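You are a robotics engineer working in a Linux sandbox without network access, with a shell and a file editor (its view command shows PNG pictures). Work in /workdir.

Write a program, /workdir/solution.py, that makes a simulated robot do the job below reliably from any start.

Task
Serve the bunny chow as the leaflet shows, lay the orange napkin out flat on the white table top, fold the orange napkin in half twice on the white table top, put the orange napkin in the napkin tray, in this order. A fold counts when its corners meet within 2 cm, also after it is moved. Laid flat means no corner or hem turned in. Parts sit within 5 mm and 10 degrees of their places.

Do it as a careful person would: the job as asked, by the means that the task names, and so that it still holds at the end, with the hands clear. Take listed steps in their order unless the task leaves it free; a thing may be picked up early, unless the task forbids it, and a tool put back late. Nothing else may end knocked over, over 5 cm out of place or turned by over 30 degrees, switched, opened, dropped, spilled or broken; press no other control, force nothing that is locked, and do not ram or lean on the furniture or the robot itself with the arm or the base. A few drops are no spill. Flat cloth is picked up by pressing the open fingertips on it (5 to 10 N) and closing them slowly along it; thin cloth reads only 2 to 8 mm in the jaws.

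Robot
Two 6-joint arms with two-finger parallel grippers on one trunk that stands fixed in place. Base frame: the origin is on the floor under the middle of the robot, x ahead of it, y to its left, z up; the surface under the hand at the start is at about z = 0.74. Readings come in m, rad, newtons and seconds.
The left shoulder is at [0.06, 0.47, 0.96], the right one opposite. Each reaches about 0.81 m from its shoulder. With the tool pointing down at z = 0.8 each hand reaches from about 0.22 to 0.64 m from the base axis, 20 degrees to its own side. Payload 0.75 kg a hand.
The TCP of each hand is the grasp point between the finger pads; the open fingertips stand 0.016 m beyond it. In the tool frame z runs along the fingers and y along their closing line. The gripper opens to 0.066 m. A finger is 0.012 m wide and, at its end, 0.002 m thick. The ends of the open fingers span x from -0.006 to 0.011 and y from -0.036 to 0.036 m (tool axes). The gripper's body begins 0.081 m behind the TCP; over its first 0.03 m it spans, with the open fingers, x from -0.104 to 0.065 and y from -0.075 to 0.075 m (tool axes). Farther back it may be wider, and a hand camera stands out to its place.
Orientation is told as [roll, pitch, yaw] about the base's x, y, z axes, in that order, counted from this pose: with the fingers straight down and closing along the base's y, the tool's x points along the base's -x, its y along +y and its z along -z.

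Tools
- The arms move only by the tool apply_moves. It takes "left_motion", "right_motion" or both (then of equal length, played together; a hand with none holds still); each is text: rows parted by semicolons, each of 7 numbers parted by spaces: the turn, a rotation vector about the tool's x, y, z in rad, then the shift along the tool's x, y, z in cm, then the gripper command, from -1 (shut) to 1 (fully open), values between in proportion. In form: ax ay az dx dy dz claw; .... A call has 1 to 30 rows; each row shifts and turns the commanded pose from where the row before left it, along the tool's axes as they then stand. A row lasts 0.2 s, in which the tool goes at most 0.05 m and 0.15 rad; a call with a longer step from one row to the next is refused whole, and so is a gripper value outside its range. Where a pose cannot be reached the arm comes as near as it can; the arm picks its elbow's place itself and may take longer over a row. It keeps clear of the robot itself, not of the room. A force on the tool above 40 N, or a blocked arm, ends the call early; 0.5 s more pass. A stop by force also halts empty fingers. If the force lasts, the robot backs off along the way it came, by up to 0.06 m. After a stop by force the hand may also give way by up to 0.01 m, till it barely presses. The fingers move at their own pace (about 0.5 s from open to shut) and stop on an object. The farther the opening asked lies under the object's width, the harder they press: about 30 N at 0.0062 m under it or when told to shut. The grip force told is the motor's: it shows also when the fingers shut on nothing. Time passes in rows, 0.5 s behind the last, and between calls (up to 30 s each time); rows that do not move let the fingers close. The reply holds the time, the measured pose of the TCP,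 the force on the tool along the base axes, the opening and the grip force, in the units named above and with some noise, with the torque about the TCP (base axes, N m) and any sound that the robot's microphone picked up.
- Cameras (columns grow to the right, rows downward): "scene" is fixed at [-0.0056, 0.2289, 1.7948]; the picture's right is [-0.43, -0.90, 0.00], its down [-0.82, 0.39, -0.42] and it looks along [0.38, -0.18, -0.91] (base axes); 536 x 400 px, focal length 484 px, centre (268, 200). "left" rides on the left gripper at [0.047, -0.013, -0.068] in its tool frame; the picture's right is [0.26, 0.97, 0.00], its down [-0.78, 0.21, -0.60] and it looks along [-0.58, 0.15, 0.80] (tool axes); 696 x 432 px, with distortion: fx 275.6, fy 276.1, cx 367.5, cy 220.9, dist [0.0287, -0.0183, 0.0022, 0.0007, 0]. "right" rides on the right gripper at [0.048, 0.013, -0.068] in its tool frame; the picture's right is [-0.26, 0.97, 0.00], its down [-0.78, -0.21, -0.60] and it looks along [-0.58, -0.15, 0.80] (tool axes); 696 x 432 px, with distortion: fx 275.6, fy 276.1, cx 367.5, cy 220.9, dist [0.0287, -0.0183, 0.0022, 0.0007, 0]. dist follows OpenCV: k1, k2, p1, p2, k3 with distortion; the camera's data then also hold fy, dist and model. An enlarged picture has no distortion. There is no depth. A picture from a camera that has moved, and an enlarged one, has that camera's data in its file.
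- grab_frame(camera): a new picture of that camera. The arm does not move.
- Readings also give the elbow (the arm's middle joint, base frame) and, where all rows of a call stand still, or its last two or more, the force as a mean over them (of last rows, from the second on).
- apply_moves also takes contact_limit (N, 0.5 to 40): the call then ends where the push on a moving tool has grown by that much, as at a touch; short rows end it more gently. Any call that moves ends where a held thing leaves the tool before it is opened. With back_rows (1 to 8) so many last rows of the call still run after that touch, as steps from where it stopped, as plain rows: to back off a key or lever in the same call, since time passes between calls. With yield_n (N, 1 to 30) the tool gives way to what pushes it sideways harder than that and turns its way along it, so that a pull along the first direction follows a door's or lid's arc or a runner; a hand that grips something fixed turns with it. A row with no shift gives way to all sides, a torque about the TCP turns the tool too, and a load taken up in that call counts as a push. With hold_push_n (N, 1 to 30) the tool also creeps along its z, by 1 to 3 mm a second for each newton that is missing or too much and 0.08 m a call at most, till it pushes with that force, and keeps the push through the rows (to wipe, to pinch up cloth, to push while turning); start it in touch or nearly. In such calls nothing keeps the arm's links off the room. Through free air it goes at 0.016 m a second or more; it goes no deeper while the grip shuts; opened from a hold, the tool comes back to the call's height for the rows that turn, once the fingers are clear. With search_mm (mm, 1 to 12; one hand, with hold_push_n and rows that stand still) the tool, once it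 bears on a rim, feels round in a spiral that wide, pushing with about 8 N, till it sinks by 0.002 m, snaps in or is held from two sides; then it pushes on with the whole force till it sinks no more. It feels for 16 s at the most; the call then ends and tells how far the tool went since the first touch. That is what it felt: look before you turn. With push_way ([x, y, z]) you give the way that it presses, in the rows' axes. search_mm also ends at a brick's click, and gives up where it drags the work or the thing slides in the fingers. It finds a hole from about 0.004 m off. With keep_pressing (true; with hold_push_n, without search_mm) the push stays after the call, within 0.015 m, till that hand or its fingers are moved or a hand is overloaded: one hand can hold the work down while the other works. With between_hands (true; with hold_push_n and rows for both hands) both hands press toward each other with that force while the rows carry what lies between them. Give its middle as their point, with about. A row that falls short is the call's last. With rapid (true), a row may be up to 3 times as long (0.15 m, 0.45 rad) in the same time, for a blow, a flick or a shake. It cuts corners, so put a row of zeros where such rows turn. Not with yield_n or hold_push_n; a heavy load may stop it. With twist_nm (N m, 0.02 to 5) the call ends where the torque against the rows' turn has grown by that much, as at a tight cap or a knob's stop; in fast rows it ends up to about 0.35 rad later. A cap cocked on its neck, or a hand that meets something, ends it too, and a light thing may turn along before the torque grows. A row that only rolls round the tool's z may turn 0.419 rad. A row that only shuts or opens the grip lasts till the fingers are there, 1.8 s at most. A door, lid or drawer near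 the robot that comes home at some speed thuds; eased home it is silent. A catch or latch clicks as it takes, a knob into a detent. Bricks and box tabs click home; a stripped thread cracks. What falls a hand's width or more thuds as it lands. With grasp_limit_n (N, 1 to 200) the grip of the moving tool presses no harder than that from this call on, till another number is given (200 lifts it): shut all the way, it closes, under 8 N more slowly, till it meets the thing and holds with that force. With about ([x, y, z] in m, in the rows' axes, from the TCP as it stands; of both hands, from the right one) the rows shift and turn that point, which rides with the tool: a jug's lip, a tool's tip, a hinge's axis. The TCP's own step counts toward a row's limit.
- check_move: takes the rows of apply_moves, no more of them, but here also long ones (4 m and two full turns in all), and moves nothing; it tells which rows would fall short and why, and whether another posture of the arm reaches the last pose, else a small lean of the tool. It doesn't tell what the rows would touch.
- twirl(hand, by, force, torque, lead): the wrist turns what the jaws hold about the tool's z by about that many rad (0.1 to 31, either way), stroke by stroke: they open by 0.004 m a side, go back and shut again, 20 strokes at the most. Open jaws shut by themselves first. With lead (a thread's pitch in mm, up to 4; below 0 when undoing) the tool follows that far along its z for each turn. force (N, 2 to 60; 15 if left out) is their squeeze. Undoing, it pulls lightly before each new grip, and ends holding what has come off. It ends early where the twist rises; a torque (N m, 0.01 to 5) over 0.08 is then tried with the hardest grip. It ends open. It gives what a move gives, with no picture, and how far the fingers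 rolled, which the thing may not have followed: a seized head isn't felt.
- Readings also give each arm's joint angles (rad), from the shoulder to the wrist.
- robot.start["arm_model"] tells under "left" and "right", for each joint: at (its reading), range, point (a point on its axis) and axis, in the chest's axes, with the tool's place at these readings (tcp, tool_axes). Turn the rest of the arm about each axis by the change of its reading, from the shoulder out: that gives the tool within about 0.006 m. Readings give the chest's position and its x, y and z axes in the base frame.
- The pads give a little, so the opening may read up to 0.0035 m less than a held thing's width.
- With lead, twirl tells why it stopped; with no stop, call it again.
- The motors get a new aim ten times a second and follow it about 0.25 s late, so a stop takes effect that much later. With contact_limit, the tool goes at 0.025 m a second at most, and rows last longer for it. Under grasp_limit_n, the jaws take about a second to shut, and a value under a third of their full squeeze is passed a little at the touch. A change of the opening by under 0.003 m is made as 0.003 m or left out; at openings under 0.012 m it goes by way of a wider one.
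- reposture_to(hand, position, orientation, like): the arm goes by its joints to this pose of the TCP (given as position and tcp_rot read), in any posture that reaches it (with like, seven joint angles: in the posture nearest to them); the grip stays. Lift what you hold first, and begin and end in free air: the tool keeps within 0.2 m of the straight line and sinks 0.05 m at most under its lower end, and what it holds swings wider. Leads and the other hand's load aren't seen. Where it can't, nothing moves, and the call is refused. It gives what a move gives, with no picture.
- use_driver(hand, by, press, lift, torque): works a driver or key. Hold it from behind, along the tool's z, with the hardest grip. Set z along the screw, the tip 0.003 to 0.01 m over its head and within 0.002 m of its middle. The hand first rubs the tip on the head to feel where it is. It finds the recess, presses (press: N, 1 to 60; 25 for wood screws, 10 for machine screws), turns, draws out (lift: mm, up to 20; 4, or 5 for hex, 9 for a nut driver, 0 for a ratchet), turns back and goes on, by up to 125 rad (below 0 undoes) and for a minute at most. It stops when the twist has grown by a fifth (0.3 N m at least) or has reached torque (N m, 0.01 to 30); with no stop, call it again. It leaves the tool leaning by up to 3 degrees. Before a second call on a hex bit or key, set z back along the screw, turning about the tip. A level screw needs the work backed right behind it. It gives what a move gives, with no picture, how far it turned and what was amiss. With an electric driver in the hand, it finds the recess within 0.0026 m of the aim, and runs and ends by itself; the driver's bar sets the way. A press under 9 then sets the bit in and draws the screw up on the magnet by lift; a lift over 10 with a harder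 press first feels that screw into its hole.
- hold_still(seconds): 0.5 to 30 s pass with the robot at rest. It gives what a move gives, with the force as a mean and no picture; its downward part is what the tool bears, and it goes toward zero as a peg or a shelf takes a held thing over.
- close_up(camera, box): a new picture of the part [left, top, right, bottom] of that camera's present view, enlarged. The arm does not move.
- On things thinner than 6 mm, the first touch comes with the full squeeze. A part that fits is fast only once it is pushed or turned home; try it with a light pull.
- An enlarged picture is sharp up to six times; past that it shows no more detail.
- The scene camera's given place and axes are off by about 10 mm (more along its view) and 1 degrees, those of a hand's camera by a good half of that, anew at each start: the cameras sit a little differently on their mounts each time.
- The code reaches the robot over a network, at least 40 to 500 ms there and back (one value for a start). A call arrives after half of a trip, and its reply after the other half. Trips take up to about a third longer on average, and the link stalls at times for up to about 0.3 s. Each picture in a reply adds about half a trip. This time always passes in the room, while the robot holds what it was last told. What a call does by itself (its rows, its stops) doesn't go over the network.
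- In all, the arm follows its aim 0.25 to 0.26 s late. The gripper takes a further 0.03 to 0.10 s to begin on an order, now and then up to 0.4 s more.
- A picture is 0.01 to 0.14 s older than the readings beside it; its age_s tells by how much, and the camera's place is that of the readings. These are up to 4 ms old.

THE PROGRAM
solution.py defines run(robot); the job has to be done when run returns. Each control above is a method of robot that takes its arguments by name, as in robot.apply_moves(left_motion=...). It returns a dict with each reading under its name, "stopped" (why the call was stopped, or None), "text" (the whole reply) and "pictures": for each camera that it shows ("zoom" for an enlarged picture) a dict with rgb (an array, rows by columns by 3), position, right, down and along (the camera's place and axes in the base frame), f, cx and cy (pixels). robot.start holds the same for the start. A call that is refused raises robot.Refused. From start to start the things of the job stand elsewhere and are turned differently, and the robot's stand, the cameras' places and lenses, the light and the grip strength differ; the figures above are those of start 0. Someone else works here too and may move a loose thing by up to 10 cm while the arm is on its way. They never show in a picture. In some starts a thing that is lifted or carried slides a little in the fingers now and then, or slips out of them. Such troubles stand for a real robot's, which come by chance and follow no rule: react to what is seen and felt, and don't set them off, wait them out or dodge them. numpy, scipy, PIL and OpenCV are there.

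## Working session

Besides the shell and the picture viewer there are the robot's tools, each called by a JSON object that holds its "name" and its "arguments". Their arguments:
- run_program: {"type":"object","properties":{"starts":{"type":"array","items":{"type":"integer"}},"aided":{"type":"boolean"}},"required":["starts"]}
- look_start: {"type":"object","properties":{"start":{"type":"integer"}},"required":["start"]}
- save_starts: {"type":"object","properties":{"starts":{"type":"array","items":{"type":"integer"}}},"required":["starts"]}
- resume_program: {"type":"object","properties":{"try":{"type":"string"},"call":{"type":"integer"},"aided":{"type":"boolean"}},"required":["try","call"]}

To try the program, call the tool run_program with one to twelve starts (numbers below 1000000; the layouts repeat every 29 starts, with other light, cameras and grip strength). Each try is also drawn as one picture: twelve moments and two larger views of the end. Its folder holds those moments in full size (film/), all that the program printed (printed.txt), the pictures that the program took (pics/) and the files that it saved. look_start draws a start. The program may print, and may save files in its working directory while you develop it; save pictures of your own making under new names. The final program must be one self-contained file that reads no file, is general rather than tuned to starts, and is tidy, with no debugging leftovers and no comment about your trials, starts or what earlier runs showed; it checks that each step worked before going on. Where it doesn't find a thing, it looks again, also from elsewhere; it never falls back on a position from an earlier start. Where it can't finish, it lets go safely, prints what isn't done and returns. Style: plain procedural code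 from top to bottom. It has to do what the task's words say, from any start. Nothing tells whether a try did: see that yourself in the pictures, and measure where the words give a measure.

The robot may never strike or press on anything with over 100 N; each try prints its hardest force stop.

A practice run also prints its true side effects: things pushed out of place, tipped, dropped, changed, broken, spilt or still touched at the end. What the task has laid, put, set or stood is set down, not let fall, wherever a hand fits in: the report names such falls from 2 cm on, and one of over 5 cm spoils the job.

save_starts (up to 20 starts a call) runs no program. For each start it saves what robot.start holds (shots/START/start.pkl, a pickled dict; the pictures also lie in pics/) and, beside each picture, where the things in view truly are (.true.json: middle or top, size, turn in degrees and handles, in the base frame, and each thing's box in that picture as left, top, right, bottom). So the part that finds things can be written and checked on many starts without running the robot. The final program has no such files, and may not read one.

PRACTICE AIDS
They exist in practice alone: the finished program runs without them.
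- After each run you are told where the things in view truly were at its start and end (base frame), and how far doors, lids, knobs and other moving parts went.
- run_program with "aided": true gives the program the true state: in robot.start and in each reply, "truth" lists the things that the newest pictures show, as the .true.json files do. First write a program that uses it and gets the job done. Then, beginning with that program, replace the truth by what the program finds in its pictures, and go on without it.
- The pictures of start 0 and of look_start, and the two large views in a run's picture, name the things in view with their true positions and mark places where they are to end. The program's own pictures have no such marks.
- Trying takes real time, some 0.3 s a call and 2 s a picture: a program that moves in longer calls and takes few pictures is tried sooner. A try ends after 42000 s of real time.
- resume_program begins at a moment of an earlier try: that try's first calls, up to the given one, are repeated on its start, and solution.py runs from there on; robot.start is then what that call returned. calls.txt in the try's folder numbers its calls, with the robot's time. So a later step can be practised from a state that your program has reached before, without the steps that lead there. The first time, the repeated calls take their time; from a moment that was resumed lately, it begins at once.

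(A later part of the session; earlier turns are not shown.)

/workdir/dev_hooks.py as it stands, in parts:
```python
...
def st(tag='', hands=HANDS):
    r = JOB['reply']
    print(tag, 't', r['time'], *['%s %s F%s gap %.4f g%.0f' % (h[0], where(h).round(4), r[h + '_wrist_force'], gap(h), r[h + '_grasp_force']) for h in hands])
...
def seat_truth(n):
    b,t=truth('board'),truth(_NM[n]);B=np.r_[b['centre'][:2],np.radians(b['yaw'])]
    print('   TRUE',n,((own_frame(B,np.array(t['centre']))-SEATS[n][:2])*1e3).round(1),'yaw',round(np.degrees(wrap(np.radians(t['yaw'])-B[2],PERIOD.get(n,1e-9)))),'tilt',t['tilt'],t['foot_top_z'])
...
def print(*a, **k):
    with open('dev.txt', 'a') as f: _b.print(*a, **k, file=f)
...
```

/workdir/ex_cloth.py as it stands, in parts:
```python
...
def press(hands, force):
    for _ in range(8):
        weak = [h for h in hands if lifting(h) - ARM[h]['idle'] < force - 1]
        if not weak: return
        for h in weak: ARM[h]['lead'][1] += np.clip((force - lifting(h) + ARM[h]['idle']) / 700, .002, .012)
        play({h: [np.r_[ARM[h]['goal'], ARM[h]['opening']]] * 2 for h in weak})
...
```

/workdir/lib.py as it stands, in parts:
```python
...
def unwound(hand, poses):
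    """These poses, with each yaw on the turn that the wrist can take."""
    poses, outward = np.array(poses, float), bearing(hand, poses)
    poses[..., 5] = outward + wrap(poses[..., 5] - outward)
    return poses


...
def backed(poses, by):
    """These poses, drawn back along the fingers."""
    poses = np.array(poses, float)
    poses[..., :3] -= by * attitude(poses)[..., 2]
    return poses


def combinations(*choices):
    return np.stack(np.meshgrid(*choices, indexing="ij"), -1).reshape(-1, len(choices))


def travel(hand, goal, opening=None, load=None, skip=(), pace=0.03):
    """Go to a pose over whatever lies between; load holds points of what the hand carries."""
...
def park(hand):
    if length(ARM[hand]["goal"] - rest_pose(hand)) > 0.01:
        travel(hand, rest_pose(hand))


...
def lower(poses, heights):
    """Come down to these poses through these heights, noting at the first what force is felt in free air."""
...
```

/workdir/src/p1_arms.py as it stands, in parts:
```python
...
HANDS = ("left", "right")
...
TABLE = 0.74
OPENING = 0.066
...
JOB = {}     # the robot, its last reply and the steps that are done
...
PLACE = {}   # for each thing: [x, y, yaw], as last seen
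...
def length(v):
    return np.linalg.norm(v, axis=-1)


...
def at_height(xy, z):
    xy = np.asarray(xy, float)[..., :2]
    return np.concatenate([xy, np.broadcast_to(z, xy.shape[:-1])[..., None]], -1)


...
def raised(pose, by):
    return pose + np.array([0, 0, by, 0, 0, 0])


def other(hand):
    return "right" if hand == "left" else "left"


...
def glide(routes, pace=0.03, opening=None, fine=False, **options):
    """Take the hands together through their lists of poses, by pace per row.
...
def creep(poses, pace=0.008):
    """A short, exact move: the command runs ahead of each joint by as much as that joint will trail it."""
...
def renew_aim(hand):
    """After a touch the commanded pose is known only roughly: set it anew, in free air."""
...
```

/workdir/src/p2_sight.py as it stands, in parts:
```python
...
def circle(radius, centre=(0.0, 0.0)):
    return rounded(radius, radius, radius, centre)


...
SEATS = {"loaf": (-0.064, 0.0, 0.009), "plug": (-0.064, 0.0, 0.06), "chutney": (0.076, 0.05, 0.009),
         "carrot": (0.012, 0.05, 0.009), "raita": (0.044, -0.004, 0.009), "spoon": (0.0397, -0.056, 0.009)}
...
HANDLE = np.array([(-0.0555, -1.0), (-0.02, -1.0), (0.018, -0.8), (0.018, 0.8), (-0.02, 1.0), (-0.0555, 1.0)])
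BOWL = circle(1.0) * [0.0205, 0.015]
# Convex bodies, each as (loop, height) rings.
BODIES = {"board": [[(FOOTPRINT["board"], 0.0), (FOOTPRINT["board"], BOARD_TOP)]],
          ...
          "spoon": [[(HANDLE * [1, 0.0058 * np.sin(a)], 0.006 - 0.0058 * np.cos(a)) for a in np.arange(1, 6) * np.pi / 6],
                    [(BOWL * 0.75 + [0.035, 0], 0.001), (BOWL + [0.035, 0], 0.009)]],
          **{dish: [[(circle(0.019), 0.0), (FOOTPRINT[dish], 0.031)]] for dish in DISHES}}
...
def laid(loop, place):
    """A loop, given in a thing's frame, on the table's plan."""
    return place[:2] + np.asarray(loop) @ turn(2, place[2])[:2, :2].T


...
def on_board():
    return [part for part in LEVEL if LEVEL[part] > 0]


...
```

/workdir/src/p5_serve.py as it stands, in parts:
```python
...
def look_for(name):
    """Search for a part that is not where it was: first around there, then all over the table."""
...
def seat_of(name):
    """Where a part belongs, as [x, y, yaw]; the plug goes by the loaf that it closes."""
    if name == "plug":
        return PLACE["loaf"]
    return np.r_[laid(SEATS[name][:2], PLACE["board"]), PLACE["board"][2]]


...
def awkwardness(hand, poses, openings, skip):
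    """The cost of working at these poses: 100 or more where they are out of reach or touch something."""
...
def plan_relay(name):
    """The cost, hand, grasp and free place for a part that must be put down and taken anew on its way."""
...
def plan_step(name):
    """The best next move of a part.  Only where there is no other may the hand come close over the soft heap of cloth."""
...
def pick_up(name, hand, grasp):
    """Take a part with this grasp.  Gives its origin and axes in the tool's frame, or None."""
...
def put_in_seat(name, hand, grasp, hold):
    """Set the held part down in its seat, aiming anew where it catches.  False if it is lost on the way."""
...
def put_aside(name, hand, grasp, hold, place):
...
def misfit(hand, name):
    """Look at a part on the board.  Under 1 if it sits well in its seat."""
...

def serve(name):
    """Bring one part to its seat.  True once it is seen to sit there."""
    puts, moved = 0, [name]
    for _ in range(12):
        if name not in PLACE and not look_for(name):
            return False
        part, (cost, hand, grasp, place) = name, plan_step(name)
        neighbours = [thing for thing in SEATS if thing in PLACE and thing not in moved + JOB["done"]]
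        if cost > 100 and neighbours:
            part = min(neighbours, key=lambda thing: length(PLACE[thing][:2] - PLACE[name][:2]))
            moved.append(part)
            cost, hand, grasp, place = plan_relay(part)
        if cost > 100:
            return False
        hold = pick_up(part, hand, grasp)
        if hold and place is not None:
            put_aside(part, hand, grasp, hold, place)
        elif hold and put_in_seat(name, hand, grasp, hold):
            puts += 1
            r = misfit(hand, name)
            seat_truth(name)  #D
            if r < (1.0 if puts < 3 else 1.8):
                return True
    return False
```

View /workdir/v/a.png

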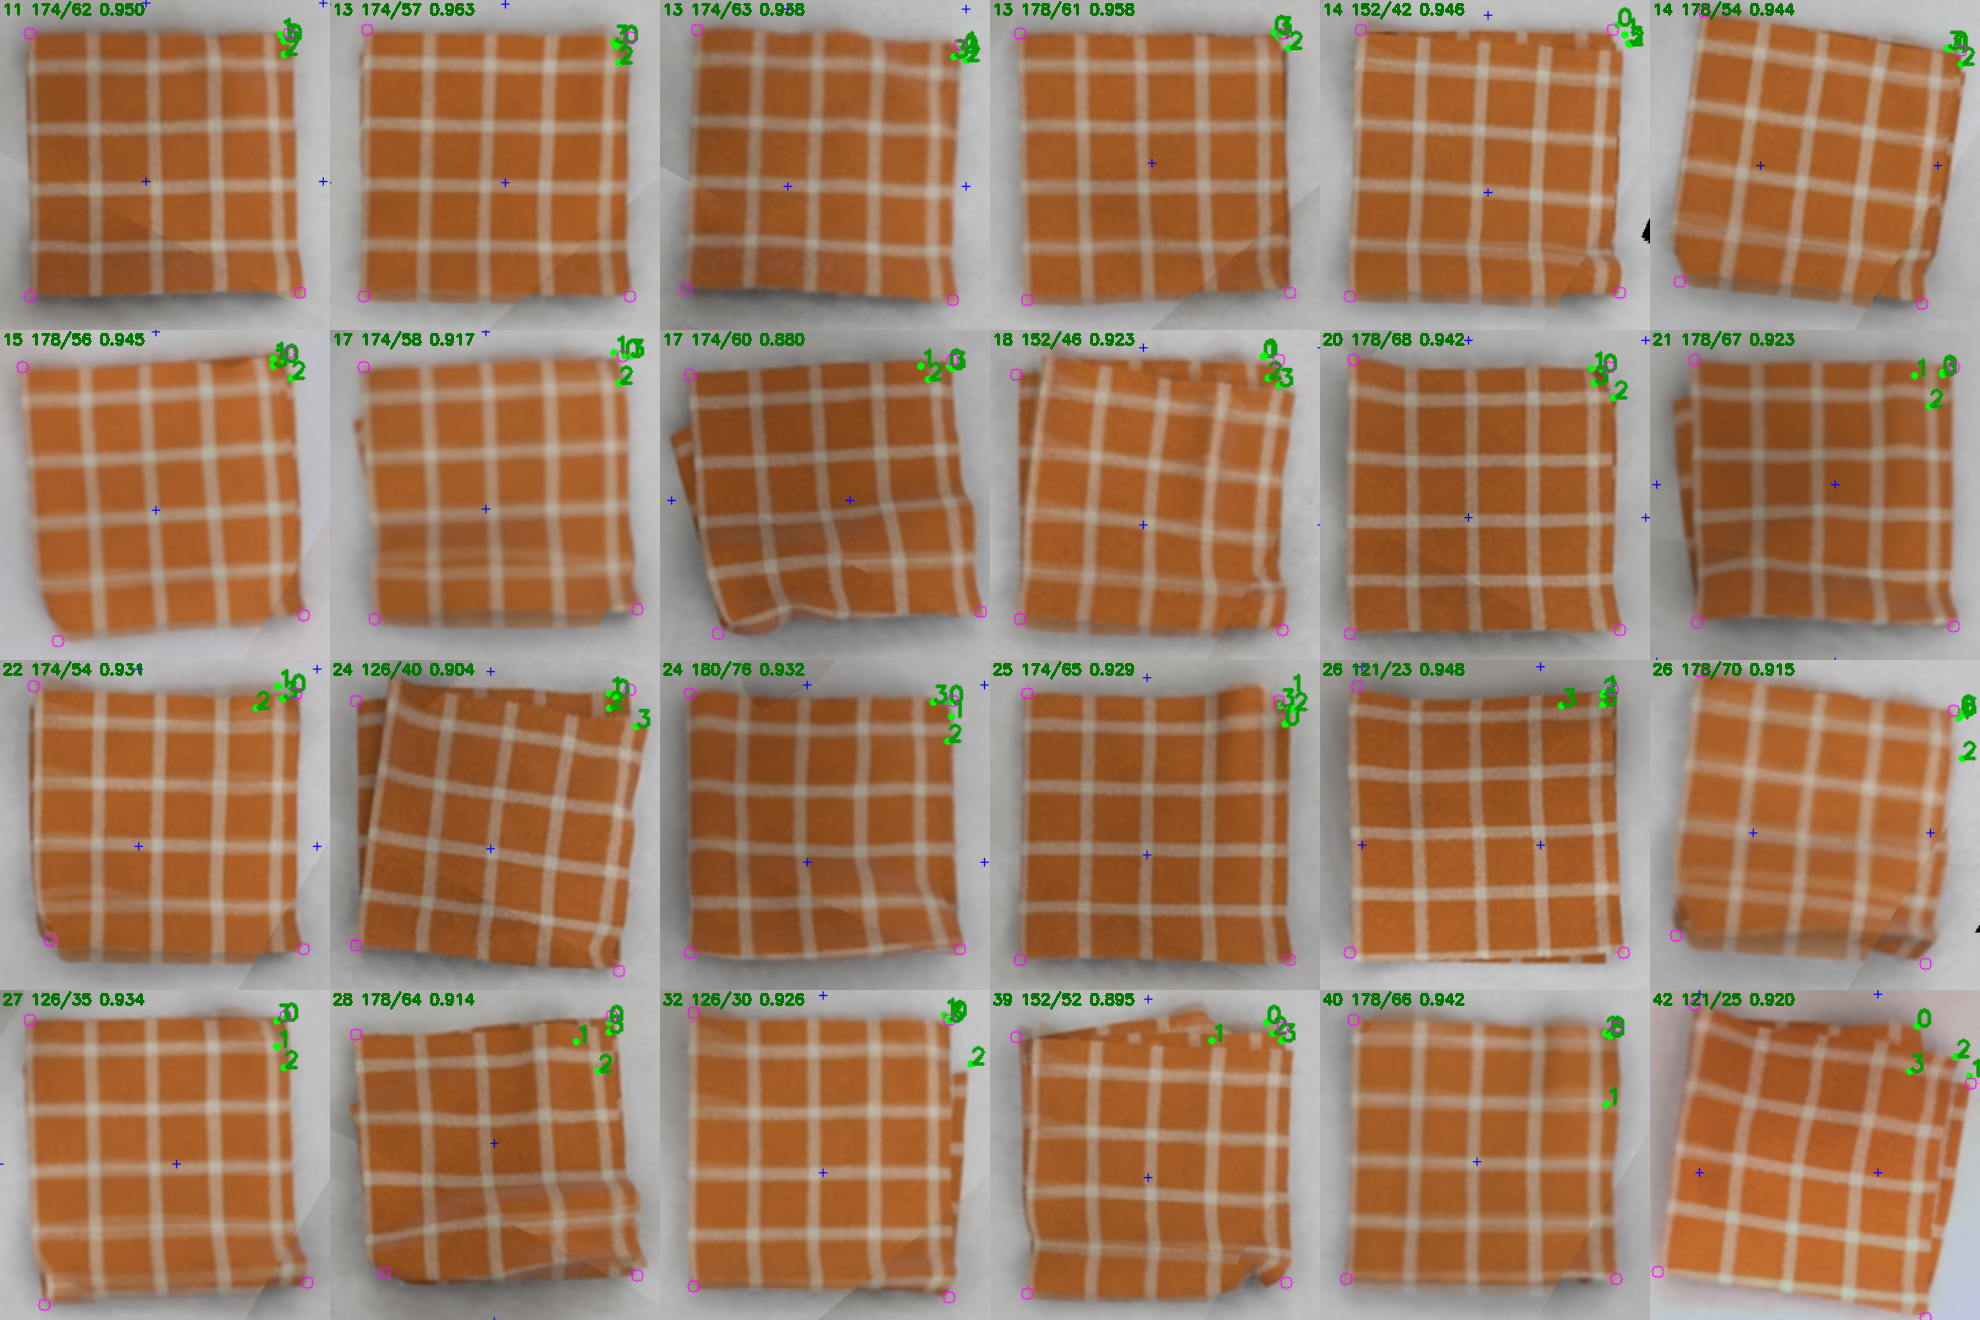

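```bash
cd /workdir && for r in runs/174_* runs/178_* runs/179_* runs/180_*; do echo -n "${r:5}: "; grep -E "^F2|^BESIDE|^TRAY|LIFTED 2" $r/dev.txt | sed -E 's/^(F2|BESIDE|TRAY) max ([0-9]+).*top ([0-9]+)/\1 \2^\3/; s/LIFTED 2 seen (.*) true.*\] (\[0.*\]) .*/\1\2/' | tr -d ' ' | tr '\n' ' '; echo; done
```

```text
174_start54: [[122,118],[123,125]][0.0024,0.0017] [[120,119],[120,123]][0.0019,0.0019] [[117,122],[122,122]][0.0019,0.0048] F222^17 BESIDE21^19 TRAY13^24 
174_start55: [[125,129],[138,130]][0.0018,0.0017] [[128,128],[141,135]][0.0018,0.0017] [[131,133],[128,123]][0.0017,0.0097] [[125,128],[131,117]][0.0015,0.009] [[127,127],[120,123]][0.0018,0.0029] [[124,125],[123,130]][0.0022,0.0094] 
174_start56: [[126,120],[139,126]][0.0026,0.0019] [[125,121],[135,126]][0.0048,0.0019] 
174_start57: [[118,115],[120,119]][0.0022,0.0031] [[123,119],[122,121]][0.0048,0.0028] [[119,115],[121,125]][0.0025,0.0031] F213^16 BESIDE11^16 TRAY7^20 
174_start58: [[119,119],[120,120]][0.0042,0.0029] [[117,118],[117,121]][0.0039,0.0031] [[119,116],[116,124]][0.0029,0.0049] F217^16 BESIDE17^16 TRAY11^17 
174_start59: 
174_start60: [[121,123],[122,118]][0.0017,0.0025] [[118,125],[122,126]][0.0017,0.0017] [[122,129],[128,138]][0.002,0.0017] [[117,123],[121,119]][0.0017,0.0025] F217^28 BESIDE17^28 TRAY18^32 
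174_start61: 
174_start62: [[122,119],[130,118]][0.0025,0.0017] [[121,116],[120,117]][0.0044,0.004] [[119,118],[122,115]][0.0036,0.0049] F211^13 BESIDE10^13 TRAY6^17 
174_start63: [[119,118],[125,118]][0.0024,0.0031] [[122,121],[124,119]][0.0054,0.0048] [[121,120],[121,118]][0.0048,0.0051] F213^15 BESIDE14^15 TRAY10^17 
174_start64: [[122,119],[132,130]][0.0038,0.0018] [[124,120],[137,126]][0.0042,0.0018] [[126,119],[139,124]][0.0053,0.0018] [[126,118],[139,124]][0.0024,0.0018] [[159,120],[159,117]][0.0021,0.0024] [[158,125],[159,139]][0.0024,0.0018] 
174_start65: [[116,122],[122,124]][0.0024,0.0024] [[119,118],[121,125]][0.0045,0.0046] [[119,118],[122,124]][0.0024,0.0045] F225^20 BESIDE26^20 TRAY22^25 
178_start42: [[119,118],[123,129]][0.0022,0.0018] [[121,117],[118,124]][0.0036,0.0032] [[118,118],[111,123]][0.0016,0.004] [[124,119],[110,130]][0.0016,0.0024] [[139,123],[120,127]][0.0016,0.002] [[128,122],[137,131]][0.0016,0.0018] 
178_start54: [[120,117],[124,117]][0.0024,0.0024] [[122,117],[106,109]][0.0019,0.0034] F214^15 BESIDE13^14 TRAY11^23 
178_start55: [[123,117],[119,110]][0.0045,0.0028] [[120,122],[106,111]][0.0022,0.0031] F27^16 BESIDE7^16 TRAY6^21 
178_start56: [[119,118],[117,112]][0.0022,0.0026] [[115,122],[121,121]][0.0019,0.003] F215^14 BESIDE16^15 TRAY13^24 
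178_start59: 
178_start61: [[119,118],[123,120]][0.0044,0.0026] [[120,117],[106,122]][0.0026,0.0092] [[127,119],[121,130]][0.0036,0.0019] F265^37 [[126,115],[121,120]][0.0036,0.0041] F213^14 BESIDE12^13 TRAY10^17 
178_start64: [[132,124],[117,121]][0.0018,0.0028] [[122,116],[120,123]][0.0018,0.0024] F228^29 BESIDE28^30 TRAY21^36 
178_start66: [[120,119],[120,125]][0.0042,0.0017] [[119,125],[118,116]][0.0039,0.0025] [[122,121],[121,115]][0.0045,0.002] [[129,121],[113,125]][0.0042,0.002] [[123,119],[120,128]][0.0034,0.0034] [[118,121],[118,127]][0.0045,0.0034] [[123,119],[126,120]][0.0036,0.0025] F240^18 
178_start67: [[119,117],[120,114]][0.0036,0.0028] [[118,118],[121,119]][0.0024,0.0024] F221^25 BESIDE20^26 TRAY16^25 
178_start68: [[129,119],[114,124]][0.0025,0.0084] [[127,120],[122,130]][0.0053,0.0017] [[124,120],[124,129]][0.0025,0.002] [[123,118],[126,122]][0.0022,0.0056] F220^19 BESIDE19^19 TRAY15^24 
178_start69: 
178_start70: [[120,115],[115,108]][0.0022,0.0031] [[120,115],[117,120]][0.0017,0.0025] F226^27 BESIDE25^28 TRAY16^27 
179_start59: [[119,120],[121,120]][0.0043,0.0025] F210^12 BESIDE10^12 TRAY8^16 
179_start64: [[119,118],[126,117]][0.0024,0.0024] F223^28 BESIDE23^24 TRAY17^19 
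179_start66: [[119,121],[122,121]][0.0025,0.0017] F2114^41 
179_start67: 
179_start69: [[117,118],[118,121]][0.0043,0.003] F28^13 BESIDE9^12 TRAY6^15 
179_start70: [[121,120],[126,135]][0.0022,0.0017] [[117,118],[121,120]][0.0022,0.0022] [[128,117],[117,120]][0.002,0.0034] F250^31 
179_start71: [[134,120],[126,112]][0.0019,0.0022] F233^27 BESIDE32^26 TRAY36^26 TRAY38^25 
179_start72: [[124,129],[126,118]][0.0042,0.0098] [[121,127],[125,118]][0.0024,0.0092] [[120,129],[123,118]][0.0042,0.0032] F217^14 BESIDE18^13 TRAY14^16 
179_start73: [[122,120],[123,120]][0.0017,0.0026] [[119,116],[120,119]][0.0024,0.0026] [[118,114],[120,121]][0.0025,0.0028] F217^13 BESIDE15^14 TRAY11^16 
179_start74: [[119,122],[116,120]][0.0034,0.0036] F257^22 
179_start75: [[122,120],[125,119]][0.0022,0.0026] F210^14 BESIDE10^13 TRAY6^18 
179_start76: [[120,121],[121,121]][0.0026,0.0023] F215^14 BESIDE12^14 TRAY9^18 
180_start76: [[123,124],[122,121]][0.0017,0.0023] F224^32 
```

```bash
cd /workdir && grep -A14 "grip spoon" runs/179_start75/dev.txt | cut -c1-150 | head -30; echo; grep -A12 "grip spoon" runs/179_start67/dev.txt | cut -c1-150 | head -40; grep -h -B1 "TRUE spoon" runs/17[489]_*/dev.txt | grep -A1 "seen" | grep -v '^--' | paste - - | cut -c1-170
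```

```text
   grip spoon left [ 0.    0.    0.    0.   -0.6   3.14  0.01] 0.0098 20.2 [2.6 3.9 2.7]
   held spoon 52 0.67 [-1.4  0.1 -1.5] [-0.9 -1.9 -1.1]
   aim [ -0.1   0.2  -2.   -2.1  33.8 -23.7] None
   EST-TRUE held [-2.7 -6.3  1.5] base [-3.  -4.7] yaw -92
   held spoon 64 0.82 [ 0.2  0.  -0. ] [-0.2  0.3 -0.1]
   aim [-0.  -0.1  0.  -1.9 -4.5 -2.1] (100, 0.98)
   EST-TRUE held [-2.5 -6.1  1.1] base [-3.5 -5.2] yaw -93
   pressed [ 1.9 -2.   4.5] 3.6   end [-0.  -2.6  2.2] 3.2
   CAUGHT 0.0099
   CAUGHT 0.0101
   CAUGHT 0.0102
   seen [-6.7 -1.1] yaw -1.6 high 4.5 tilt 2.8 share 1.00 0.0
   TRUE spoon [-7.7 -0.5] yaw -2 tilt 5 [0.748, 0.769]
checkpoint served call 272 time 421.6
NAPKIN spot [0.42 0.03] 0.22600000000000012 [ 0.6285 -0.088  -0.116 ] [0.4331 0.4687 1.3484]

   grip spoon right [-0.04  0.    0.    0.    0.1   0.    0.01] 0.0108 17.3 [-0.   1.2 -1.3]
   held spoon 40 0.91 [ 0.9 -0.1 -1.7] [-0.  -0.8  0.3]
   aim [-0.2 -0.8 -1.2 -0.6 14.5  2.1] None
   EST-TRUE held [-0.1 -4.1  1.3] base [ 2.9 -5.1] yaw -83
   held spoon 39 0.89 [ 0.4  0.2 -0.3] [ 0.   0.3 -0. ]
   aim [-0.2 -0.4 -0.5  0.2 -5.4  0.8] (112, 0.93)
   EST-TRUE held [ 0.2 -3.9  0.9] base [ 3.6 -5.1] yaw -83
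   pressed [0.7 1.  2.3] 4.2   end [-2.2 -0.4  0.8] -1.5
   seen [ 1.4 -0.8] yaw 3.3 high 7.4 tilt 7.6 share 0.68 0.0
   TRUE spoon [ 0.7 -2. ] yaw 4 tilt 35 [0.743, 0.775]
   [301] stop: row 1 (right hand): the held thing left the tool; the comma []
   grip spoon right [-0.04  0.    0.    0.3  -0.1   3.14  0.01] 0.0 4.0 [4.7 1.5 3.9]
   [313] stop: row 1 (right hand): the held thing left the tool; the comma []
   grip spoon right [-0.04  0.    0.    0.3  -0.1   3.14  0.01] 0.0 24.0 [4.5 2.5 2.7]
   grip spoon right [-0.04  0.    0.   -0.15  0.1   0.    0.01] 0.0096 19.1 [1.9 0.7 0.9]
   [329] stop: row 3 (right hand): the held thing left the tool; the comma []
   LOST spoon [ 0.2214 -0.3002  0.7779 -0.1704  0.0858 -1.4285]
   [341] stop: row 1 (right hand): the held thing left the tool; the comma []
   grip spoon right [-0.04  0.    0.   -0.3  -0.    0.    0.01] 0.0 26.1 [1.1 0.8 1. ]
   grip spoon right [-0.04  0.    0.   -0.3  -0.    0.    0.01] 0.0 1.2 [0.7 1.4 0.8]
   [366] stop: row 1 (right hand): the held thing left the tool; the comma []
   grip spoon right [-0.04  0.    0.   -0.3  -0.    0.    0.01] 0.0 1.5 [1.6 1.8 0.7]
   [379] stop: row 1 (right hand): the held thing left the tool; the comma []
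   grip spoon right [-0.04  0.    0.   -0.3   0.1   0.    0.01] 0.0 25.3 [1.8 1.4 1.4]
   grip spoon right [-0.04  0.    0.   -0.3   0.1   0.    0.01] 0.0 16.3 [0.8 1.5 1.5]
   [404] stop: row 1 (right hand): the held thing left the tool; the comma []
   grip spoon right [-0.04  0.    0.   -0.3   0.1   0.    0.01] 0.0 18.6 [1.7 1.4 1.3]
   [417] stop: row 1 (right hand): the held thing left the tool; the comma []
   grip spoon right [-0.04  0.    0.   -0.3   0.1   0.    0.01] 0.0 25.7 [2.2 1.5 1.3]
   [430] stop: row 1 (right hand): the held thing left the tool; the comma []
   grip spoon right [-0.04  0.    0.   -0.3   0.1   0.    0.01] 0.0 26.1 [1.7 1.2 1.4]
Not done: spoon, napkin laid flat, first fold, second fold, napkin in the tray, board back in its place
END ['loaf', 'plug', 'chutney', 'carrot', 'raita'] 619.4
   TRUE loaf [0.6 0.7] yaw 0 tilt 0 [0.749, 0.809]
   TRUE plug [-1.1  3. ] yaw 0 tilt 0 [0.8, 0.824]
   TRUE chutney [-0.2  1.1] yaw 0 tilt 0 [0.749, 0.781]
   TRUE carrot [-0.7  1. ] yaw 0 tilt 0 [0.749, 0.781]
   TRUE raita [0.9 0.5] yaw 0 tilt 0 [0.749, 0.781]
   seen [ 3.2 -0.6] yaw 0.2 high 1.3 tilt 2.7 share 0.98 0.0	   TRUE spoon [3.3 0. ] yaw 1 tilt 0 [0.749, 0.761]
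   seen [ 0.3 -0.1] yaw 0.3 high 1.8 tilt 2.9 share 0.95 0.0	   TRUE spoon [-1.6  0.2] yaw 1 tilt 0 [0.749, 0.761]
   seen [ 3.3 -1. ] yaw -0.1 high -2.7 tilt 2.2 share 1.00 0.0	   TRUE spoon [ 0.3 -0.3] yaw 0 tilt 0 [0.749, 0.761]
   seen [ 1.6 -1.4] yaw -0.4 high 0.9 tilt 1.7 share 0.98 0.0	   TRUE spoon [ 0.9 -1. ] yaw -1 tilt 0 [0.749, 0.761]
   seen [ 2.7 -0.7] yaw -1.5 high 0.7 tilt 1.4 share 0.97 0.0	   TRUE spoon [ 1.3 -0.6] yaw -1 tilt 0 [0.749, 0.761]
   seen [ 3.2 -2.2] yaw -1.8 high -2.6 tilt 1.0 share 0.95 0.0	   TRUE spoon [ 0.5 -1.7] yaw -2 tilt 0 [0.749, 0.761]
   seen [-1.1  1.1] yaw -0.2 high 1.6 tilt 0.5 share 0.93 0.0	   TRUE spoon [0.4 1.6] yaw 0 tilt 0 [0.749, 0.761]
   seen [3.2 1.2] yaw 0.9 high 1.0 tilt 1.3 share 0.91 0.0	   TRUE spoon [1.3 0.7] yaw 1 tilt 0 [0.749, 0.761]
   seen [ 1.4 -0.2] yaw 0.2 high -0.3 tilt 1.1 share 0.99 0.0	   TRUE spoon [0.3 0.4] yaw 1 tilt 0 [0.749, 0.761]
   seen [ 1.4 -1.6] yaw -1.9 high -0.1 tilt 1.0 share 0.88 0.0	   TRUE spoon [ 0.3 -2.4] yaw -2 tilt 0 [0.749, 0.761]
   seen [-0.   0.8] yaw 0.3 high 2.9 tilt 3.0 share 0.99 0.0	   TRUE spoon [0.4 0.6] yaw 1 tilt 0 [0.749, 0.761]
   seen [-0.5  1.6] yaw 2.3 high 0.2 tilt 0.8 share 0.80 0.0	   TRUE spoon [-0.5  1.9] yaw 2 tilt 0 [0.749, 0.761]
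   seen [ 3.3 -0.1] yaw -0.7 high -1.7 tilt 0.8 share 0.98 0.0	   TRUE spoon [1.3 0.3] yaw 0 tilt 0 [0.749, 0.761]
   seen [ 2.1 -0.7] yaw 0.3 high 3.6 tilt 2.0 share 0.99 0.0	   TRUE spoon [ 0.3 -1. ] yaw 0 tilt 0 [0.749, 0.761]
   seen [-0.8 -0.4] yaw 0.1 high 4.8 tilt 2.6 share 1.00 0.0	   TRUE spoon [-1.5 -0.2] yaw 1 tilt 3 [0.748, 0.767]
   seen [1.2 1. ] yaw 0.7 high -1.4 tilt 1.7 share 0.98 0.0	   TRUE spoon [-0.8  1. ] yaw 1 tilt 0 [0.749, 0.761]
   seen [ 1.2 -0.6] yaw 0.6 high -1.2 tilt 0.5 share 0.98 0.0	   TRUE spoon [0.3 0.9] yaw 1 tilt 0 [0.749, 0.761]
   seen [ 1.6 -2.4] yaw -1.1 high -0.9 tilt 2.3 share 0.97 0.0	   TRUE spoon [ 0.3 -1.7] yaw -1 tilt 0 [0.749, 0.761]
   seen [1.5 1.3] yaw 0.5 high 1.8 tilt 3.4 share 1.00 0.0	   TRUE spoon [1.4 1.3] yaw 1 tilt 0 [0.749, 0.761]
   seen [ 3.3 -0.9] yaw -0.4 high 1.8 tilt 2.5 share 0.99 0.0	   TRUE spoon [ 3.5 -0.1] yaw 0 tilt 0 [0.749, 0.761]
   seen [ 2.6 -2.1] yaw -0.5 high 0.1 tilt 2.8 share 0.96 0.0	   TRUE spoon [ 0.9 -1.9] yaw -1 tilt 0 [0.749, 0.761]
   seen [-0.1  3.5] yaw -0.4 high -2.3 tilt 5.8 share 0.95 0.0	   TRUE spoon [-1.7  1. ] yaw 0 tilt 0 [0.749, 0.761]
   seen [-0.3  0.6] yaw 0.7 high -0.7 tilt 1.2 share 0.95 0.0	   TRUE spoon [-1.7  0.6] yaw 1 tilt 0 [0.749, 0.761]
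   seen [2.3 0.8] yaw 0.6 high -1.1 tilt 2.1 share 0.98 0.0	   TRUE spoon [1.3 1. ] yaw 1 tilt 0 [0.749, 0.761]
   seen [2.1 2.3] yaw 2.3 high 0.9 tilt 3.5 share 1.00 0.0	   TRUE spoon [1.4 2.3] yaw 2 tilt 0 [0.749, 0.761]
   seen [ 1.5 -1.5] yaw -0.3 high 0.5 tilt 2.9 share 0.99 0.0	   TRUE spoon [ 0.4 -1.2] yaw 0 tilt 0 [0.749, 0.761]
   seen [ 1.4 -0.8] yaw 3.3 high 7.4 tilt 7.6 share 0.68 0.0	   TRUE spoon [ 0.7 -2. ] yaw 4 tilt 35 [0.743, 0.775]
   seen [-1.3 -0.4] yaw -0.1 high 0.7 tilt 2.1 share 0.99 0.0	   TRUE spoon [-2.5 -0.5] yaw 0 tilt 0 [0.749, 0.761]
   seen [1.5 0.4] yaw 0.2 high -0.4 tilt 0.5 share 0.98 0.0	   TRUE spoon [0.2 0.2] yaw 0 tilt 0 [0.749, 0.761]
   seen [ 3.3 -0.8] yaw -0.4 high 0.9 tilt 1.3 share 0.93 0.0	   TRUE spoon [ 1.4 -1. ] yaw -1 tilt 0 [0.749, 0.761]
   seen [0.4 1.4] yaw 2.5 high 1.9 tilt 1.3 share 0.93 0.0	   TRUE spoon [-1.6  1.6] yaw 3 tilt 1 [0.749, 0.761]
   seen [ 2.8 -0.8] yaw -0.5 high 1.1 tilt 2.0 share 0.98 0.0	   TRUE spoon [ 1.3 -1.6] yaw 0 tilt 0 [0.749, 0.761]
   seen [4.4 0.6] yaw 1.3 high -1.2 tilt 0.6 share 0.92 0.0	   TRUE spoon [3.3 0.9] yaw 2 tilt 0 [0.749, 0.761]
   seen [-6.7 -1.1] yaw -1.6 high 4.5 tilt 2.8 share 1.00 0.0	   TRUE spoon [-7.7 -0.5] yaw -2 tilt 5 [0.748, 0.769]
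   seen [0.7 1.3] yaw 0.6 high 1.6 tilt 2.5 share 1.00 0.0	   TRUE spoon [-0.7  0.3] yaw 0 tilt 0 [0.749, 0.761]
```

```bash
cd /workdir && grep -h "NAPKIN spot" runs/1[5-7]*_*/dev.txt | awk '{gsub(/[\[\]]/," "); printf "%s,%s e%.3f y%s\n",$3,$4,$5,$8}' | sort -u -k2 | tr '\n' ';'; echo; cat t61.py; python3 t61.py 2 179; cat e68.py; cat src/p3_survey.py | grep -n "def " 
```

```text
0.4093,0.0173 e0.172 y-0.076;0.4083,0.03 e0.175 y-0.004;0.42,0.03 e0.175 y-0.012;0.4022,0.0115 e0.175 y-0.076;0.4132,0.03 e0.175 y0.084;0.4141,0.03 e0.178 y-0.004;0.42,0.03 e0.178 y-0.012;0.42,0.03 e0.178 y-0.02;0.3786,0.03 e0.178 y-0.028;0.4022,0.0115 e0.178 y-0.076;0.42,0.03 e0.178 y0.02;0.42,0.03 e0.181 y-0.02;0.3786,0.03 e0.181 y-0.028;0.42,0.0271 e0.181 y0.028;0.365,0.0196 e0.184 y-0.004;0.42,0.03 e0.184 y-0.028;0.42,0.03 e0.184 y-0.044;0.3659,0.03 e0.184 y0.044;0.42,0.03 e0.187 y-0.044;0.3916,0.03 e0.193 y0.028;0.4102,0.03 e0.199 y0.14;0.3787,0.03 e0.202 y-0.004;0.42,0.03 e0.202 y0.02;0.4089,0.03 e0.202 y0.14;0.42,0.03 e0.226 y-0.012;0.42,0.03 e0.226 y-0.02;0.42,0.03 e0.226 y-0.116;0.42,0.03 e0.226 y-0.124;0.42,0.03 e0.229 y-0.1;0.42,-0.0101 e0.229 y0.012;0.42,0.03 e0.229 y0.044;0.42,0.03 e0.232 y-0.044;0.465,0.03 e0.280 y0.036;0.465,0.03 e0.280 y0.044;
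import glob,re,sys
for r in sorted(sum((glob.glob('runs/%s_start*'%k) for k in sys.argv[2:]),[])):
    try: L=open(r+'/dev.txt').read().split('\n')
    except: continue
    k=None
    for i,l in enumerate(L):
        if l.startswith('FOLD'): k=l[5]
        if l.startswith('F2') or l.startswith('   beside'): k=None
        if l.startswith('   hang') and k==sys.argv[1]:
            f=lambda l:re.sub(r'\d>\d: ','',l.strip())
            nx=[m for m in L[i:i+12] if m.startswith(('L2','L4'))]
            xs=re.findall(r'(\d{3}),-?\d+,\d+',nx[0]) if nx else ''
            print(r[5:].replace('start',''),f(l),'||',f(L[i+1])[:75],'||',f(L[i+2]),xs)
179_59 hang -24,9,-5 -28,8,-8 -37,16,9 | z 20 top 164 max 41 || low [8, 8] [0.0044, 0.0026] -19,-4,0 -24,-2,0 -21,-5,4 | z 1 top 23 max 24 || PATH P0 [600, 600] ['477', '478', '468', '470']
179_59 hang -28,7,-9 -31,7,-10 -38,13,4 | z 24 top 164 max 40 || low [3, 3] [0.0044, 0.0025] -16,-1,0 -20,-1,0 -9,-2,7 | z 1 top 18 max 20 || PATH P1 [600, 600] ['477', '478', '468', '470']
179_59 hang -6,8,-4 -9,9,-6 -27,7,6 | z 20 top 164 max 28 || low [3, 5] [0.0045, 0.0027] -10,3,0 -8,5,2 0,1,5 | z 1 top 20 max 11 || off -10,2,1 -9,5,2 -2,2,3 | z 1 top 12 max 10 ['477', '478', '468', '470']
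179_64 hang 0,7,-4 -27,7,-5 -29,10,9 | z 22 top 167 max 32 || low [8, 8] [0.0024, 0.0024] -26,-16,0 -27,-13,1 -25,-14,2 | z 1 top 25 max  || PATH P0 [403, 401] ['461', '458', '439', '456']
179_64 hang -9,10,-6 -18,6,-4 -19,8,6 | z 23 top 166 max 21 || low [2, 6] [0.0024, 0.0024] -19,-7,0 -22,-10,2 -22,-14,4 | z 1 top 20 max 2 || PATH P2 [201, 203] ['461', '458', '439', '456']
179_64 hang -3,11,-5 -9,7,-4 -34,10,11 | z 6 top 151 max 37 || low [11, 10] [0.0024, 0.0024] -16,-5,0 -20,-6,2 -18,-7,3 | z 1 top 25 max 2 || off -19,-5,0 -22,-6,2 -17,-6,3 | z 1 top 28 max 23 ['461', '458', '439', '456']
179_66 hang 19,-43,-20 8,-39,-20 -17,-7,2 | z 21 top 167 max 56 || low [7, 5] [0.0025, 0.0017] -31,-78,0 -62,-86,4 -17,-6,0 | z 1 top 42 max 1 || PATH P0 [403, 600] ['505', '500', '468', '469']
179_66 hang 13,-57,-17 -24,-67,-17 -2,-1,3 | z 18 top 165 max 73 || low [4, 3] [0.0025, 0.002] -27,-90,-1 -37,-85,25 1,0,1 | z 3 top 43 max 96 || PATH P2 [201, 203] ['505', '500', '468', '469']
179_66 hang -28,-99,0 -49,-64,0 -32,3,3 | z 1 top 146 max 103 || low [7, 8] [0.0025, 0.0017] -36,-108,13 -40,-92,2 -1,-3,2 | z 2 top 42 max  || off -38,-107,12 -42,-92,0 -1,-2,2 | z 2 top 41 max 114 ['505', '500', '468', '469']
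179_69 hang -12,11,0 -22,3,4 -25,10,6 | z 14 top 162 max 27 || low [10, 8] [0.0043, 0.003] -5,6,0 -5,2,1 -6,4,4 | z 1 top 21 max 8 || PATH P0 [204, 600] ['470', '471', '465', '471']
179_69 hang -6,10,-1 -18,4,2 -20,9,3 | z 15 top 163 max 22 || low [4, 3] [0.0043, 0.003] -8,3,0 -6,0,5 -7,2,6 | z 1 top 16 max 9 || PATH P1 [600, 600] ['470', '471', '465', '471']
179_69 hang -3,10,-2 -11,6,1 -14,8,2 | z 11 top 162 max 16 || low [7, 7] [0.0043, 0.003] -6,3,0 -5,1,2 -5,3,6 | z 1 top 19 max 8 || off -6,4,0 -5,2,2 -6,3,5 | z 1 top 13 max 8 ['470', '471', '465', '471']
179_70 hang 5,-15,-22 -15,-19,-20 -19,-20,-1 | z 43 top 171 max 32 || low [6, 13] [0.0017, 0.0034] -37,-28,-5 -41,-24,-4 -29,-29,6 | z 6 top 27 m || PATH P0 [600, 400] ['466', '460', '423', '454']
179_70 hang 7,-19,-23 -14,-24,-22 -17,-24,-5 | z 45 top 172 max 35 || low [4, 9] [0.0017, 0.0036] -38,-29,-5 -42,-26,-4 -30,-32,15 | z 6 top 24 m || PATH P2 [206, 201] ['466', '460', '423', '454']
179_70 hang -1,-22,-23 -15,-25,-21 -21,-25,-4 | z 28 top 157 max 36 || low [9, 16] [0.0017, 0.0031] -38,-25,-4 -42,-28,-1 -31,-34,16 | z 5 top 30  || off -37,-25,-5 -42,-27,-2 -30,-34,16 | z 6 top 31 max 50 ['466', '460', '423', '454']
179_71 hang 4,-16,-26 -18,12,5 -19,10,13 | z 27 top 170 max 52 || low [9, 10] [0.003, 0.0022] -34,-17,0 -3,7,0 -1,5,2 | z 1 top 27 max 39 || PATH P0 [203, 401] ['437', '462', '433', '434']
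179_71 hang 0,-16,-28 -7,8,3 -8,12,11 | z 31 top 171 max 49 || low [4, 6] [0.0037, 0.0022] -32,-15,-1 -1,2,2 4,2,5 | z 2 top 23 max 40 || PATH P1 [600, 600] ['437', '462', '433', '434']
179_71 hang 7,-15,-27 -6,4,4 -7,9,12 | z 29 top 170 max 48 || low [5, 9] [0.0037, 0.0022] -29,-13,-1 -2,0,1 2,0,5 | z 2 top 26 max 35 || off -29,-14,-1 -4,-1,1 -1,0,5 | z 2 top 27 max 33 ['437', '462', '433', '434']
179_72 hang -17,4,-2 -24,6,-1 -21,16,17 | z 18 top 169 max 31 || low [8, 9] [0.0044, 0.0036] -10,-2,0 -11,1,2 4,6,2 | z 2 top 23 max 16 || PATH P0 [600, 403] ['470', '469', '460', '455']
179_72 hang -5,8,-3 -11,10,-1 -5,21,16 | z 19 top 171 max 27 || low [4, 7] [0.0044, 0.004] -9,-1,0 -10,3,3 7,9,2 | z 2 top 20 max 19 || PATH P2 [203, 201] ['470', '469', '460', '455']
179_72 hang -11,7,1 -13,11,2 -13,13,21 | z 1 top 148 max 28 || low [11, 10] [0.0042, 0.0036] -9,-2,0 -9,4,3 7,9,2 | z 2 top 23 max 20 || off -9,-2,0 -10,4,3 5,8,3 | z 2 top 14 max 17 ['470', '469', '460', '455']
179_73 hang -11,4,-2 -13,-3,-8 -16,0,0 | z 19 top 168 max 16 || low [9, 12] [0.0025, 0.0029] -7,-3,-2 -15,-6,-2 -13,-7,2 | z 5 top 28 max 1 || PATH P0 [600, 403] ['467', '462', '453', '463']
179_73 hang -5,2,-3 -6,-4,-9 -31,0,3 | z 25 top 168 max 31 || low [2, 4] [0.0026, 0.0028] -8,-1,0 -13,-2,0 -12,-6,5 | z 3 top 20 max 14 || PATH P1 [600, 403] ['467', '462', '453', '463']
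179_73 hang -4,2,-5 -6,-2,-8 -8,-3,-2 | z 30 top 171 max 10 || low [6, 11] [0.0025, 0.0029] -10,-2,-1 -15,-5,-1 -13,-7,5 | z 4 top 26 max  || off -10,-3,-1 -16,-6,-1 -12,-8,5 | z 4 top 13 max 17 ['467', '462', '453', '463']
179_74 hang 4,-25,-38 -12,-32,-36 -11,-28,-29 | z 54 top 164 max 49 || low [10, 9] [0.0034, 0.0036] -48,-27,-4 -47,-30,-3 -45,-27,-3 | z 5 top 22  || PATH P0 [600, 405] ['460', '461', '414', '457']
179_74 hang 2,-24,-40 -7,-30,-38 -4,-28,-29 | z 54 top 163 max 49 || low [7, 5] [0.0035, 0.0036] -47,-28,-5 -47,-32,-1 -47,-31,0 | z 6 top 18 ma || PATH P2 [201, 201] ['460', '461', '414', '457']
179_74 hang 20,-24,-34 4,-28,-34 4,-26,-26 | z 35 top 147 max 46 || low [11, 9] [0.0034, 0.0036] -49,-31,-4 -47,-32,-3 -44,-29,-3 | z 5 top 22  || off -48,-30,-4 -47,-31,-3 -44,-29,-3 | z 5 top 22 max 57 ['460', '461', '414', '457']
179_75 hang -11,6,-3 -24,4,-1 -31,16,14 | z 18 top 163 max 38 || low [9, 9] [0.0024, 0.0027] -11,-3,-2 -7,0,4 -6,1,6 | z 8 top 22 max 12 || PATH P0 [403, 600] ['478', '482', '472', '476']
179_75 hang -3,6,-6 -14,2,-3 -43,10,10 | z 19 top 162 max 45 || low [3, 4] [0.0024, 0.0026] -12,-4,-3 -12,-4,2 -9,-3,5 | z 4 top 17 max 13 || PATH P1 [601, 600] ['478', '482', '472', '476']
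179_75 hang -8,5,-5 -21,6,1 -27,10,7 | z 6 top 163 max 29 || low [5, 4] [0.0024, 0.0026] -9,-3,-1 -5,-1,3 -3,-1,5 | z 5 top 18 max 10 || off -10,-3,-1 -6,-2,3 -4,-1,5 | z 5 top 14 max 10 ['478', '482', '472', '476']
179_76 hang -13,4,-7 -13,1,-9 -30,6,1 | z 29 top 168 max 30 || low [8, 9] [0.0026, 0.0023] -19,-5,-1 -21,-4,-1 -24,-6,4 | z 2 top 23 max 2 || PATH P0 [600, 601] ['474', '473', '464', '475']
179_76 hang -16,3,-7 -17,-1,-8 -22,3,1 | z 28 top 167 max 22 || low [4, 6] [0.0026, 0.0023] -16,-2,-1 -19,-7,-1 -21,-10,4 | z 2 top 20 max  || PATH P2 [203, 403] ['474', '473', '464', '475']
179_76 hang -11,7,-1 -12,5,-1 -30,1,6 | z 9 top 153 max 31 || low [8, 11] [0.0026, 0.0026] -9,2,0 -10,-2,1 -11,-6,7 | z 1 top 25 max 15 || off -9,1,0 -10,-2,1 -11,-6,7 | z 1 top 14 max 15 ['474', '473', '464', '475']
PATHS=dict(P0=(0,LAYING[1]*[1,1,.52]),P1=(0,LAYING[2]),P2=(.02,np.c_[LAYING[2][:,0]*1.1,LAYING[2][:,1],np.linspace(.3,.35,8)]))
_ld=lay_down
def lay_down(routes,forward):
    if len(routes)==1 or len(_DEV['stack'][2])<3: return _ld(routes,forward)
    hang,span=_DEV['hang'];first={h:r[0] for h,r in routes.items()}
    order=[['P1','P0','P2'],['P2','P0','P1']][START()%2]
    for k,name in enumerate(order):
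        dx,steps=PATHS[name]
        R={h:np.vstack([first[h],route_of(ridge_pose(h,hang+[dx,SIDE[h]*span/2],0.,2),forward,steps)]) for h in HANDS}
        print('PATH',name,[round(route_cost(h,R[h][1:])) for h in HANDS])
        if k==2: return _ld(R,forward)
        glide({h:r[:2] for h,r in R.items()},pace=.015);stack('   hang')
        glide({h:r[2:-3] for h,r in R.items()},pace=.015)
        glide({h:r[-3:] for h,r in R.items()},pace=.012)
        stack('   low %s %s'%([round((where(h)[2]-TABLE)*1e3) for h in R],[gap(h) for h in R]));snap('low'+name,at=np.mean([where(h)[:3] for h in R],0)+[.07,0,0],rad=.13)
        glide({h:r[[-3,-5]] for h,r in R.items()},pace=.015)
        first={h:r[1] for h,r in R.items()}
9:def finger_edges():
19:def sighting(view, name, fit, floor):
26:def sight_fingers(hand, views):
42:def calibrate(sightings):
47:    def errors(x):
60:    def cost(x):
75:def sight_things(view):
89:def aim_camera(hand, target, distance, angles):
99:def calibration_poses(hand, name, count):
113:def overview_poses(hand, shift):
119:def overview(hands, shift):
128:def find_board_and_tray(views):
139:def survey(shift):
```

View /workdir/start0/pics/000_scene.png

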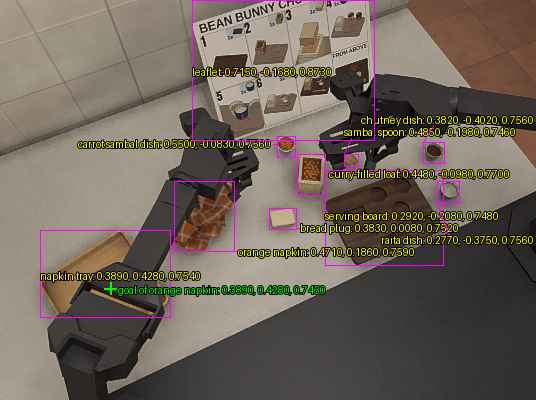

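```bash
cd /workdir && sed -n '250,272p' runs/179_start75/calls.txt | cut -c1-220; grep -c CAUGHT runs/1[5-7]*/dev.txt | grep -v ':0'
```

```text
250 337.6 s apply_moves
251 338.4 s apply_moves
252 339.2 s apply_moves
253 343.6 s apply_moves
254 344.5 s apply_moves
255 355.6 s apply_moves
256 366.2 s apply_moves
257 367.2 s apply_moves
258 368.0 s apply_moves
259 379.1 s apply_moves
260 389.7 s apply_moves
261 390.5 s apply_moves
262 391.3 s apply_moves
263 402.3 s apply_moves
264 413.0 s apply_moves
265 413.8 s apply_moves
266 415.1 s apply_moves
267 416.5 s apply_moves
268 417.9 s apply_moves
269 419.5 s apply_moves
270 421.6 s apply_moves
271 421.7 s grab_frame
272 421.9 s grab_frame
runs/179_start75/dev.txt:3
```

```bash
cd /workdir && cp -r src src_bak_1100 && python3 - <<'E'
import re
p='src/p5_serve.py';s=open(p).read()
old=s[s.index('def serve(name):'):]
new='''def nudge_spoon():
    """Press the shut fingertips into the bowl of the spoon that lies askew in its seat, and draw it to the middle of its hollow."""
    angles, plans = combinations([-0.3, -0.15, 0.0, 0.15, 0.3], np.arange(-0.6, 0.61, 0.15), np.arange(12) * np.pi / 6), []
    for hand in HANDS:
        poses = unwound(hand, np.c_[np.tile(at_height(laid(BOWL_MIDDLE, seat_of("spoon")), TABLE + 0.011), (len(angles), 1)), angles])
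        cost = awkwardness(hand, poses, np.full(len(poses), 0.01), ["board", "spoon"]) + 3 * np.abs(angles[:, :2]).sum(1)
        plans.append((cost.min(), hand, poses[cost.argmin()]))
    cost, hand, pose = min(plans, key=lambda plan: plan[0])
    park(other(hand))
    travel(hand, backed(pose, 0.07), OPENING)
    error = misfit(hand, "spoon")
    print('   nudge', hand, round(cost, 1), pose.round(2), round(error, 2))  #D
    if cost > 100 or not 0.45 < error < 3:
        return error
    start, end = (np.r_[laid(BOWL_MIDDLE, place), pose[2:]] for place in (PLACE["spoon"], seat_of("spoon")))
    glide({hand: raised(start, 0.045)}, pace=0.008, opening=0.0)
    lower({hand: start}, [0.025, 0.012, 0.003])
    for target in (start, end):
        creep({hand: raised(target, 0.001)}, pace=0.004)
        press([hand], 3.0)
        st('   nudged', [hand])  #D
    creep({hand: raised(end, 0.02)})
    glide({hand: backed(end, 0.07)}, pace=0.012, fine=True)
    renew_aim(hand)
    return misfit(hand, "spoon")


def sits(hand, name, tolerance):
    """True if the part that was put down at its seat is seen to sit there; the spoon is helped in."""
    error = misfit(hand, name)
    seat_truth(name)  #D
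    for _ in range(3):
        if name == "spoon" and 0.65 < error < 3:
            error = nudge_spoon()
            seat_truth(name)  #D
    return error < tolerance


def serve(name):
    """Bring one part to its seat.  True once it is seen to sit there."""
    puts, moved = 0, [name]
    for _ in range(12):
        if name not in PLACE and not look_for(name):
            return False
        part, (cost, hand, grasp, place) = name, plan_step(name)
        neighbours = [thing for thing in SEATS if thing in PLACE and thing not in moved + JOB["done"]]
        if cost > 100 and neighbours:
            part = min(neighbours, key=lambda thing: length(PLACE[thing][:2] - PLACE[name][:2]))
            moved.append(part)
            cost, hand, grasp, place = plan_relay(part)
        if cost > 100:
            return False
        hold = pick_up(part, hand, grasp)
        if hold and place is not None:
            put_aside(part, hand, grasp, hold, place)
        elif hold:
            put_in_seat(name, hand, grasp, hold)
        if name in on_board() and length(PLACE[name][:2] - seat_of(name)[:2]) < 0.02:
            puts += 1
            if sits(hand, name, 1.0 if puts < 3 else 1.8):
                return True
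    return False
'''
s=s.replace(old,new);open(p,'w').write(s)
p='src/p2_sight.py';s=open(p).read()
s=s.replace('BOWL = circle(1.0) * [0.0205, 0.015]\n','BOWL, BOWL_MIDDLE = circle(1.0) * [0.0205, 0.015], np.array([0.035, 0.0])\n').replace('+ [0.035, 0]','+ BOWL_MIDDLE');open(p,'w').write(s)
E
grep -n "BOWL" src/p2_sight.py | cut -c1-160; sed -n 86,98p src/p3_survey.py; cat lv.py | head -30
```

```text
205:BOWL, BOWL_MIDDLE = circle(1.0) * [0.0205, 0.015], np.array([0.035, 0.0])
213:                    [(BOWL * 0.75 + BOWL_MIDDLE, 0.001), (BOWL + BOWL_MIDDLE, 0.009)]],
318:         "spoon": ("pale wood", 0.007, [HANDLE * [1, 0.0055], BOWL + BOWL_MIDDLE], None, 0.01),
    return found


def aim_camera(hand, target, distance, angles):
    """Poses with these angles that show the target in the free part of the hand's picture."""
    poses = np.c_[np.zeros((len(angles), 3)), angles]
    axes = attitude(poses)
    offset, mounted = camera_at(hand, np.zeros(3), np.eye(3), ARM[hand]["fault"])
    ray = mounted @ unit(np.array([0.0, -0.42, 1.0]))
    poses[:, :3] = target - axes @ (offset + distance * ray - TIP)
    return poses


from lay import layout
import numpy as np, cv2
from mont import mont
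ims=[]
def P(p): return (int((0.75-p[1])*300),int((0.82-p[0])*300))
for s in range(29):
    d=layout(s); im=np.full((215,420,3),255,np.uint8)
    for k,t in d.items():
        if 'centre' not in t: continue
        c=np.array(t['centre'][:2])
        if 'own_corners' in t:
            for i,q in enumerate(t['own_corners']): cv2.putText(im,str(i),(P(q)[0]-4,P(q)[1]+4),0,.45,(0,90,255),2)
            continue
        if 'size' not in t: continue
        a=np.radians(t['yaw']);R=np.array([[np.cos(a),-np.sin(a)],[np.sin(a),np.cos(a)]])
        h=np.array(t['size'][:2])/2
        pts=[P(c+R@(h*sg)) for sg in np.array([[1,1],[1,-1],[-1,-1],[-1,1]])]
        cv2.polylines(im,[np.array(pts)],True,(0,0,0),1)
    for y in (.47,-.47): cv2.circle(im,P((.06,y)),int(.59*300),(255,150,150),1)
    ims.append(im)
print(layout(0)['serving board'],layout(0)['orange napkin'])
mont(ims,4,'v/a.png',1,[str(i) for i in range(29)])
```

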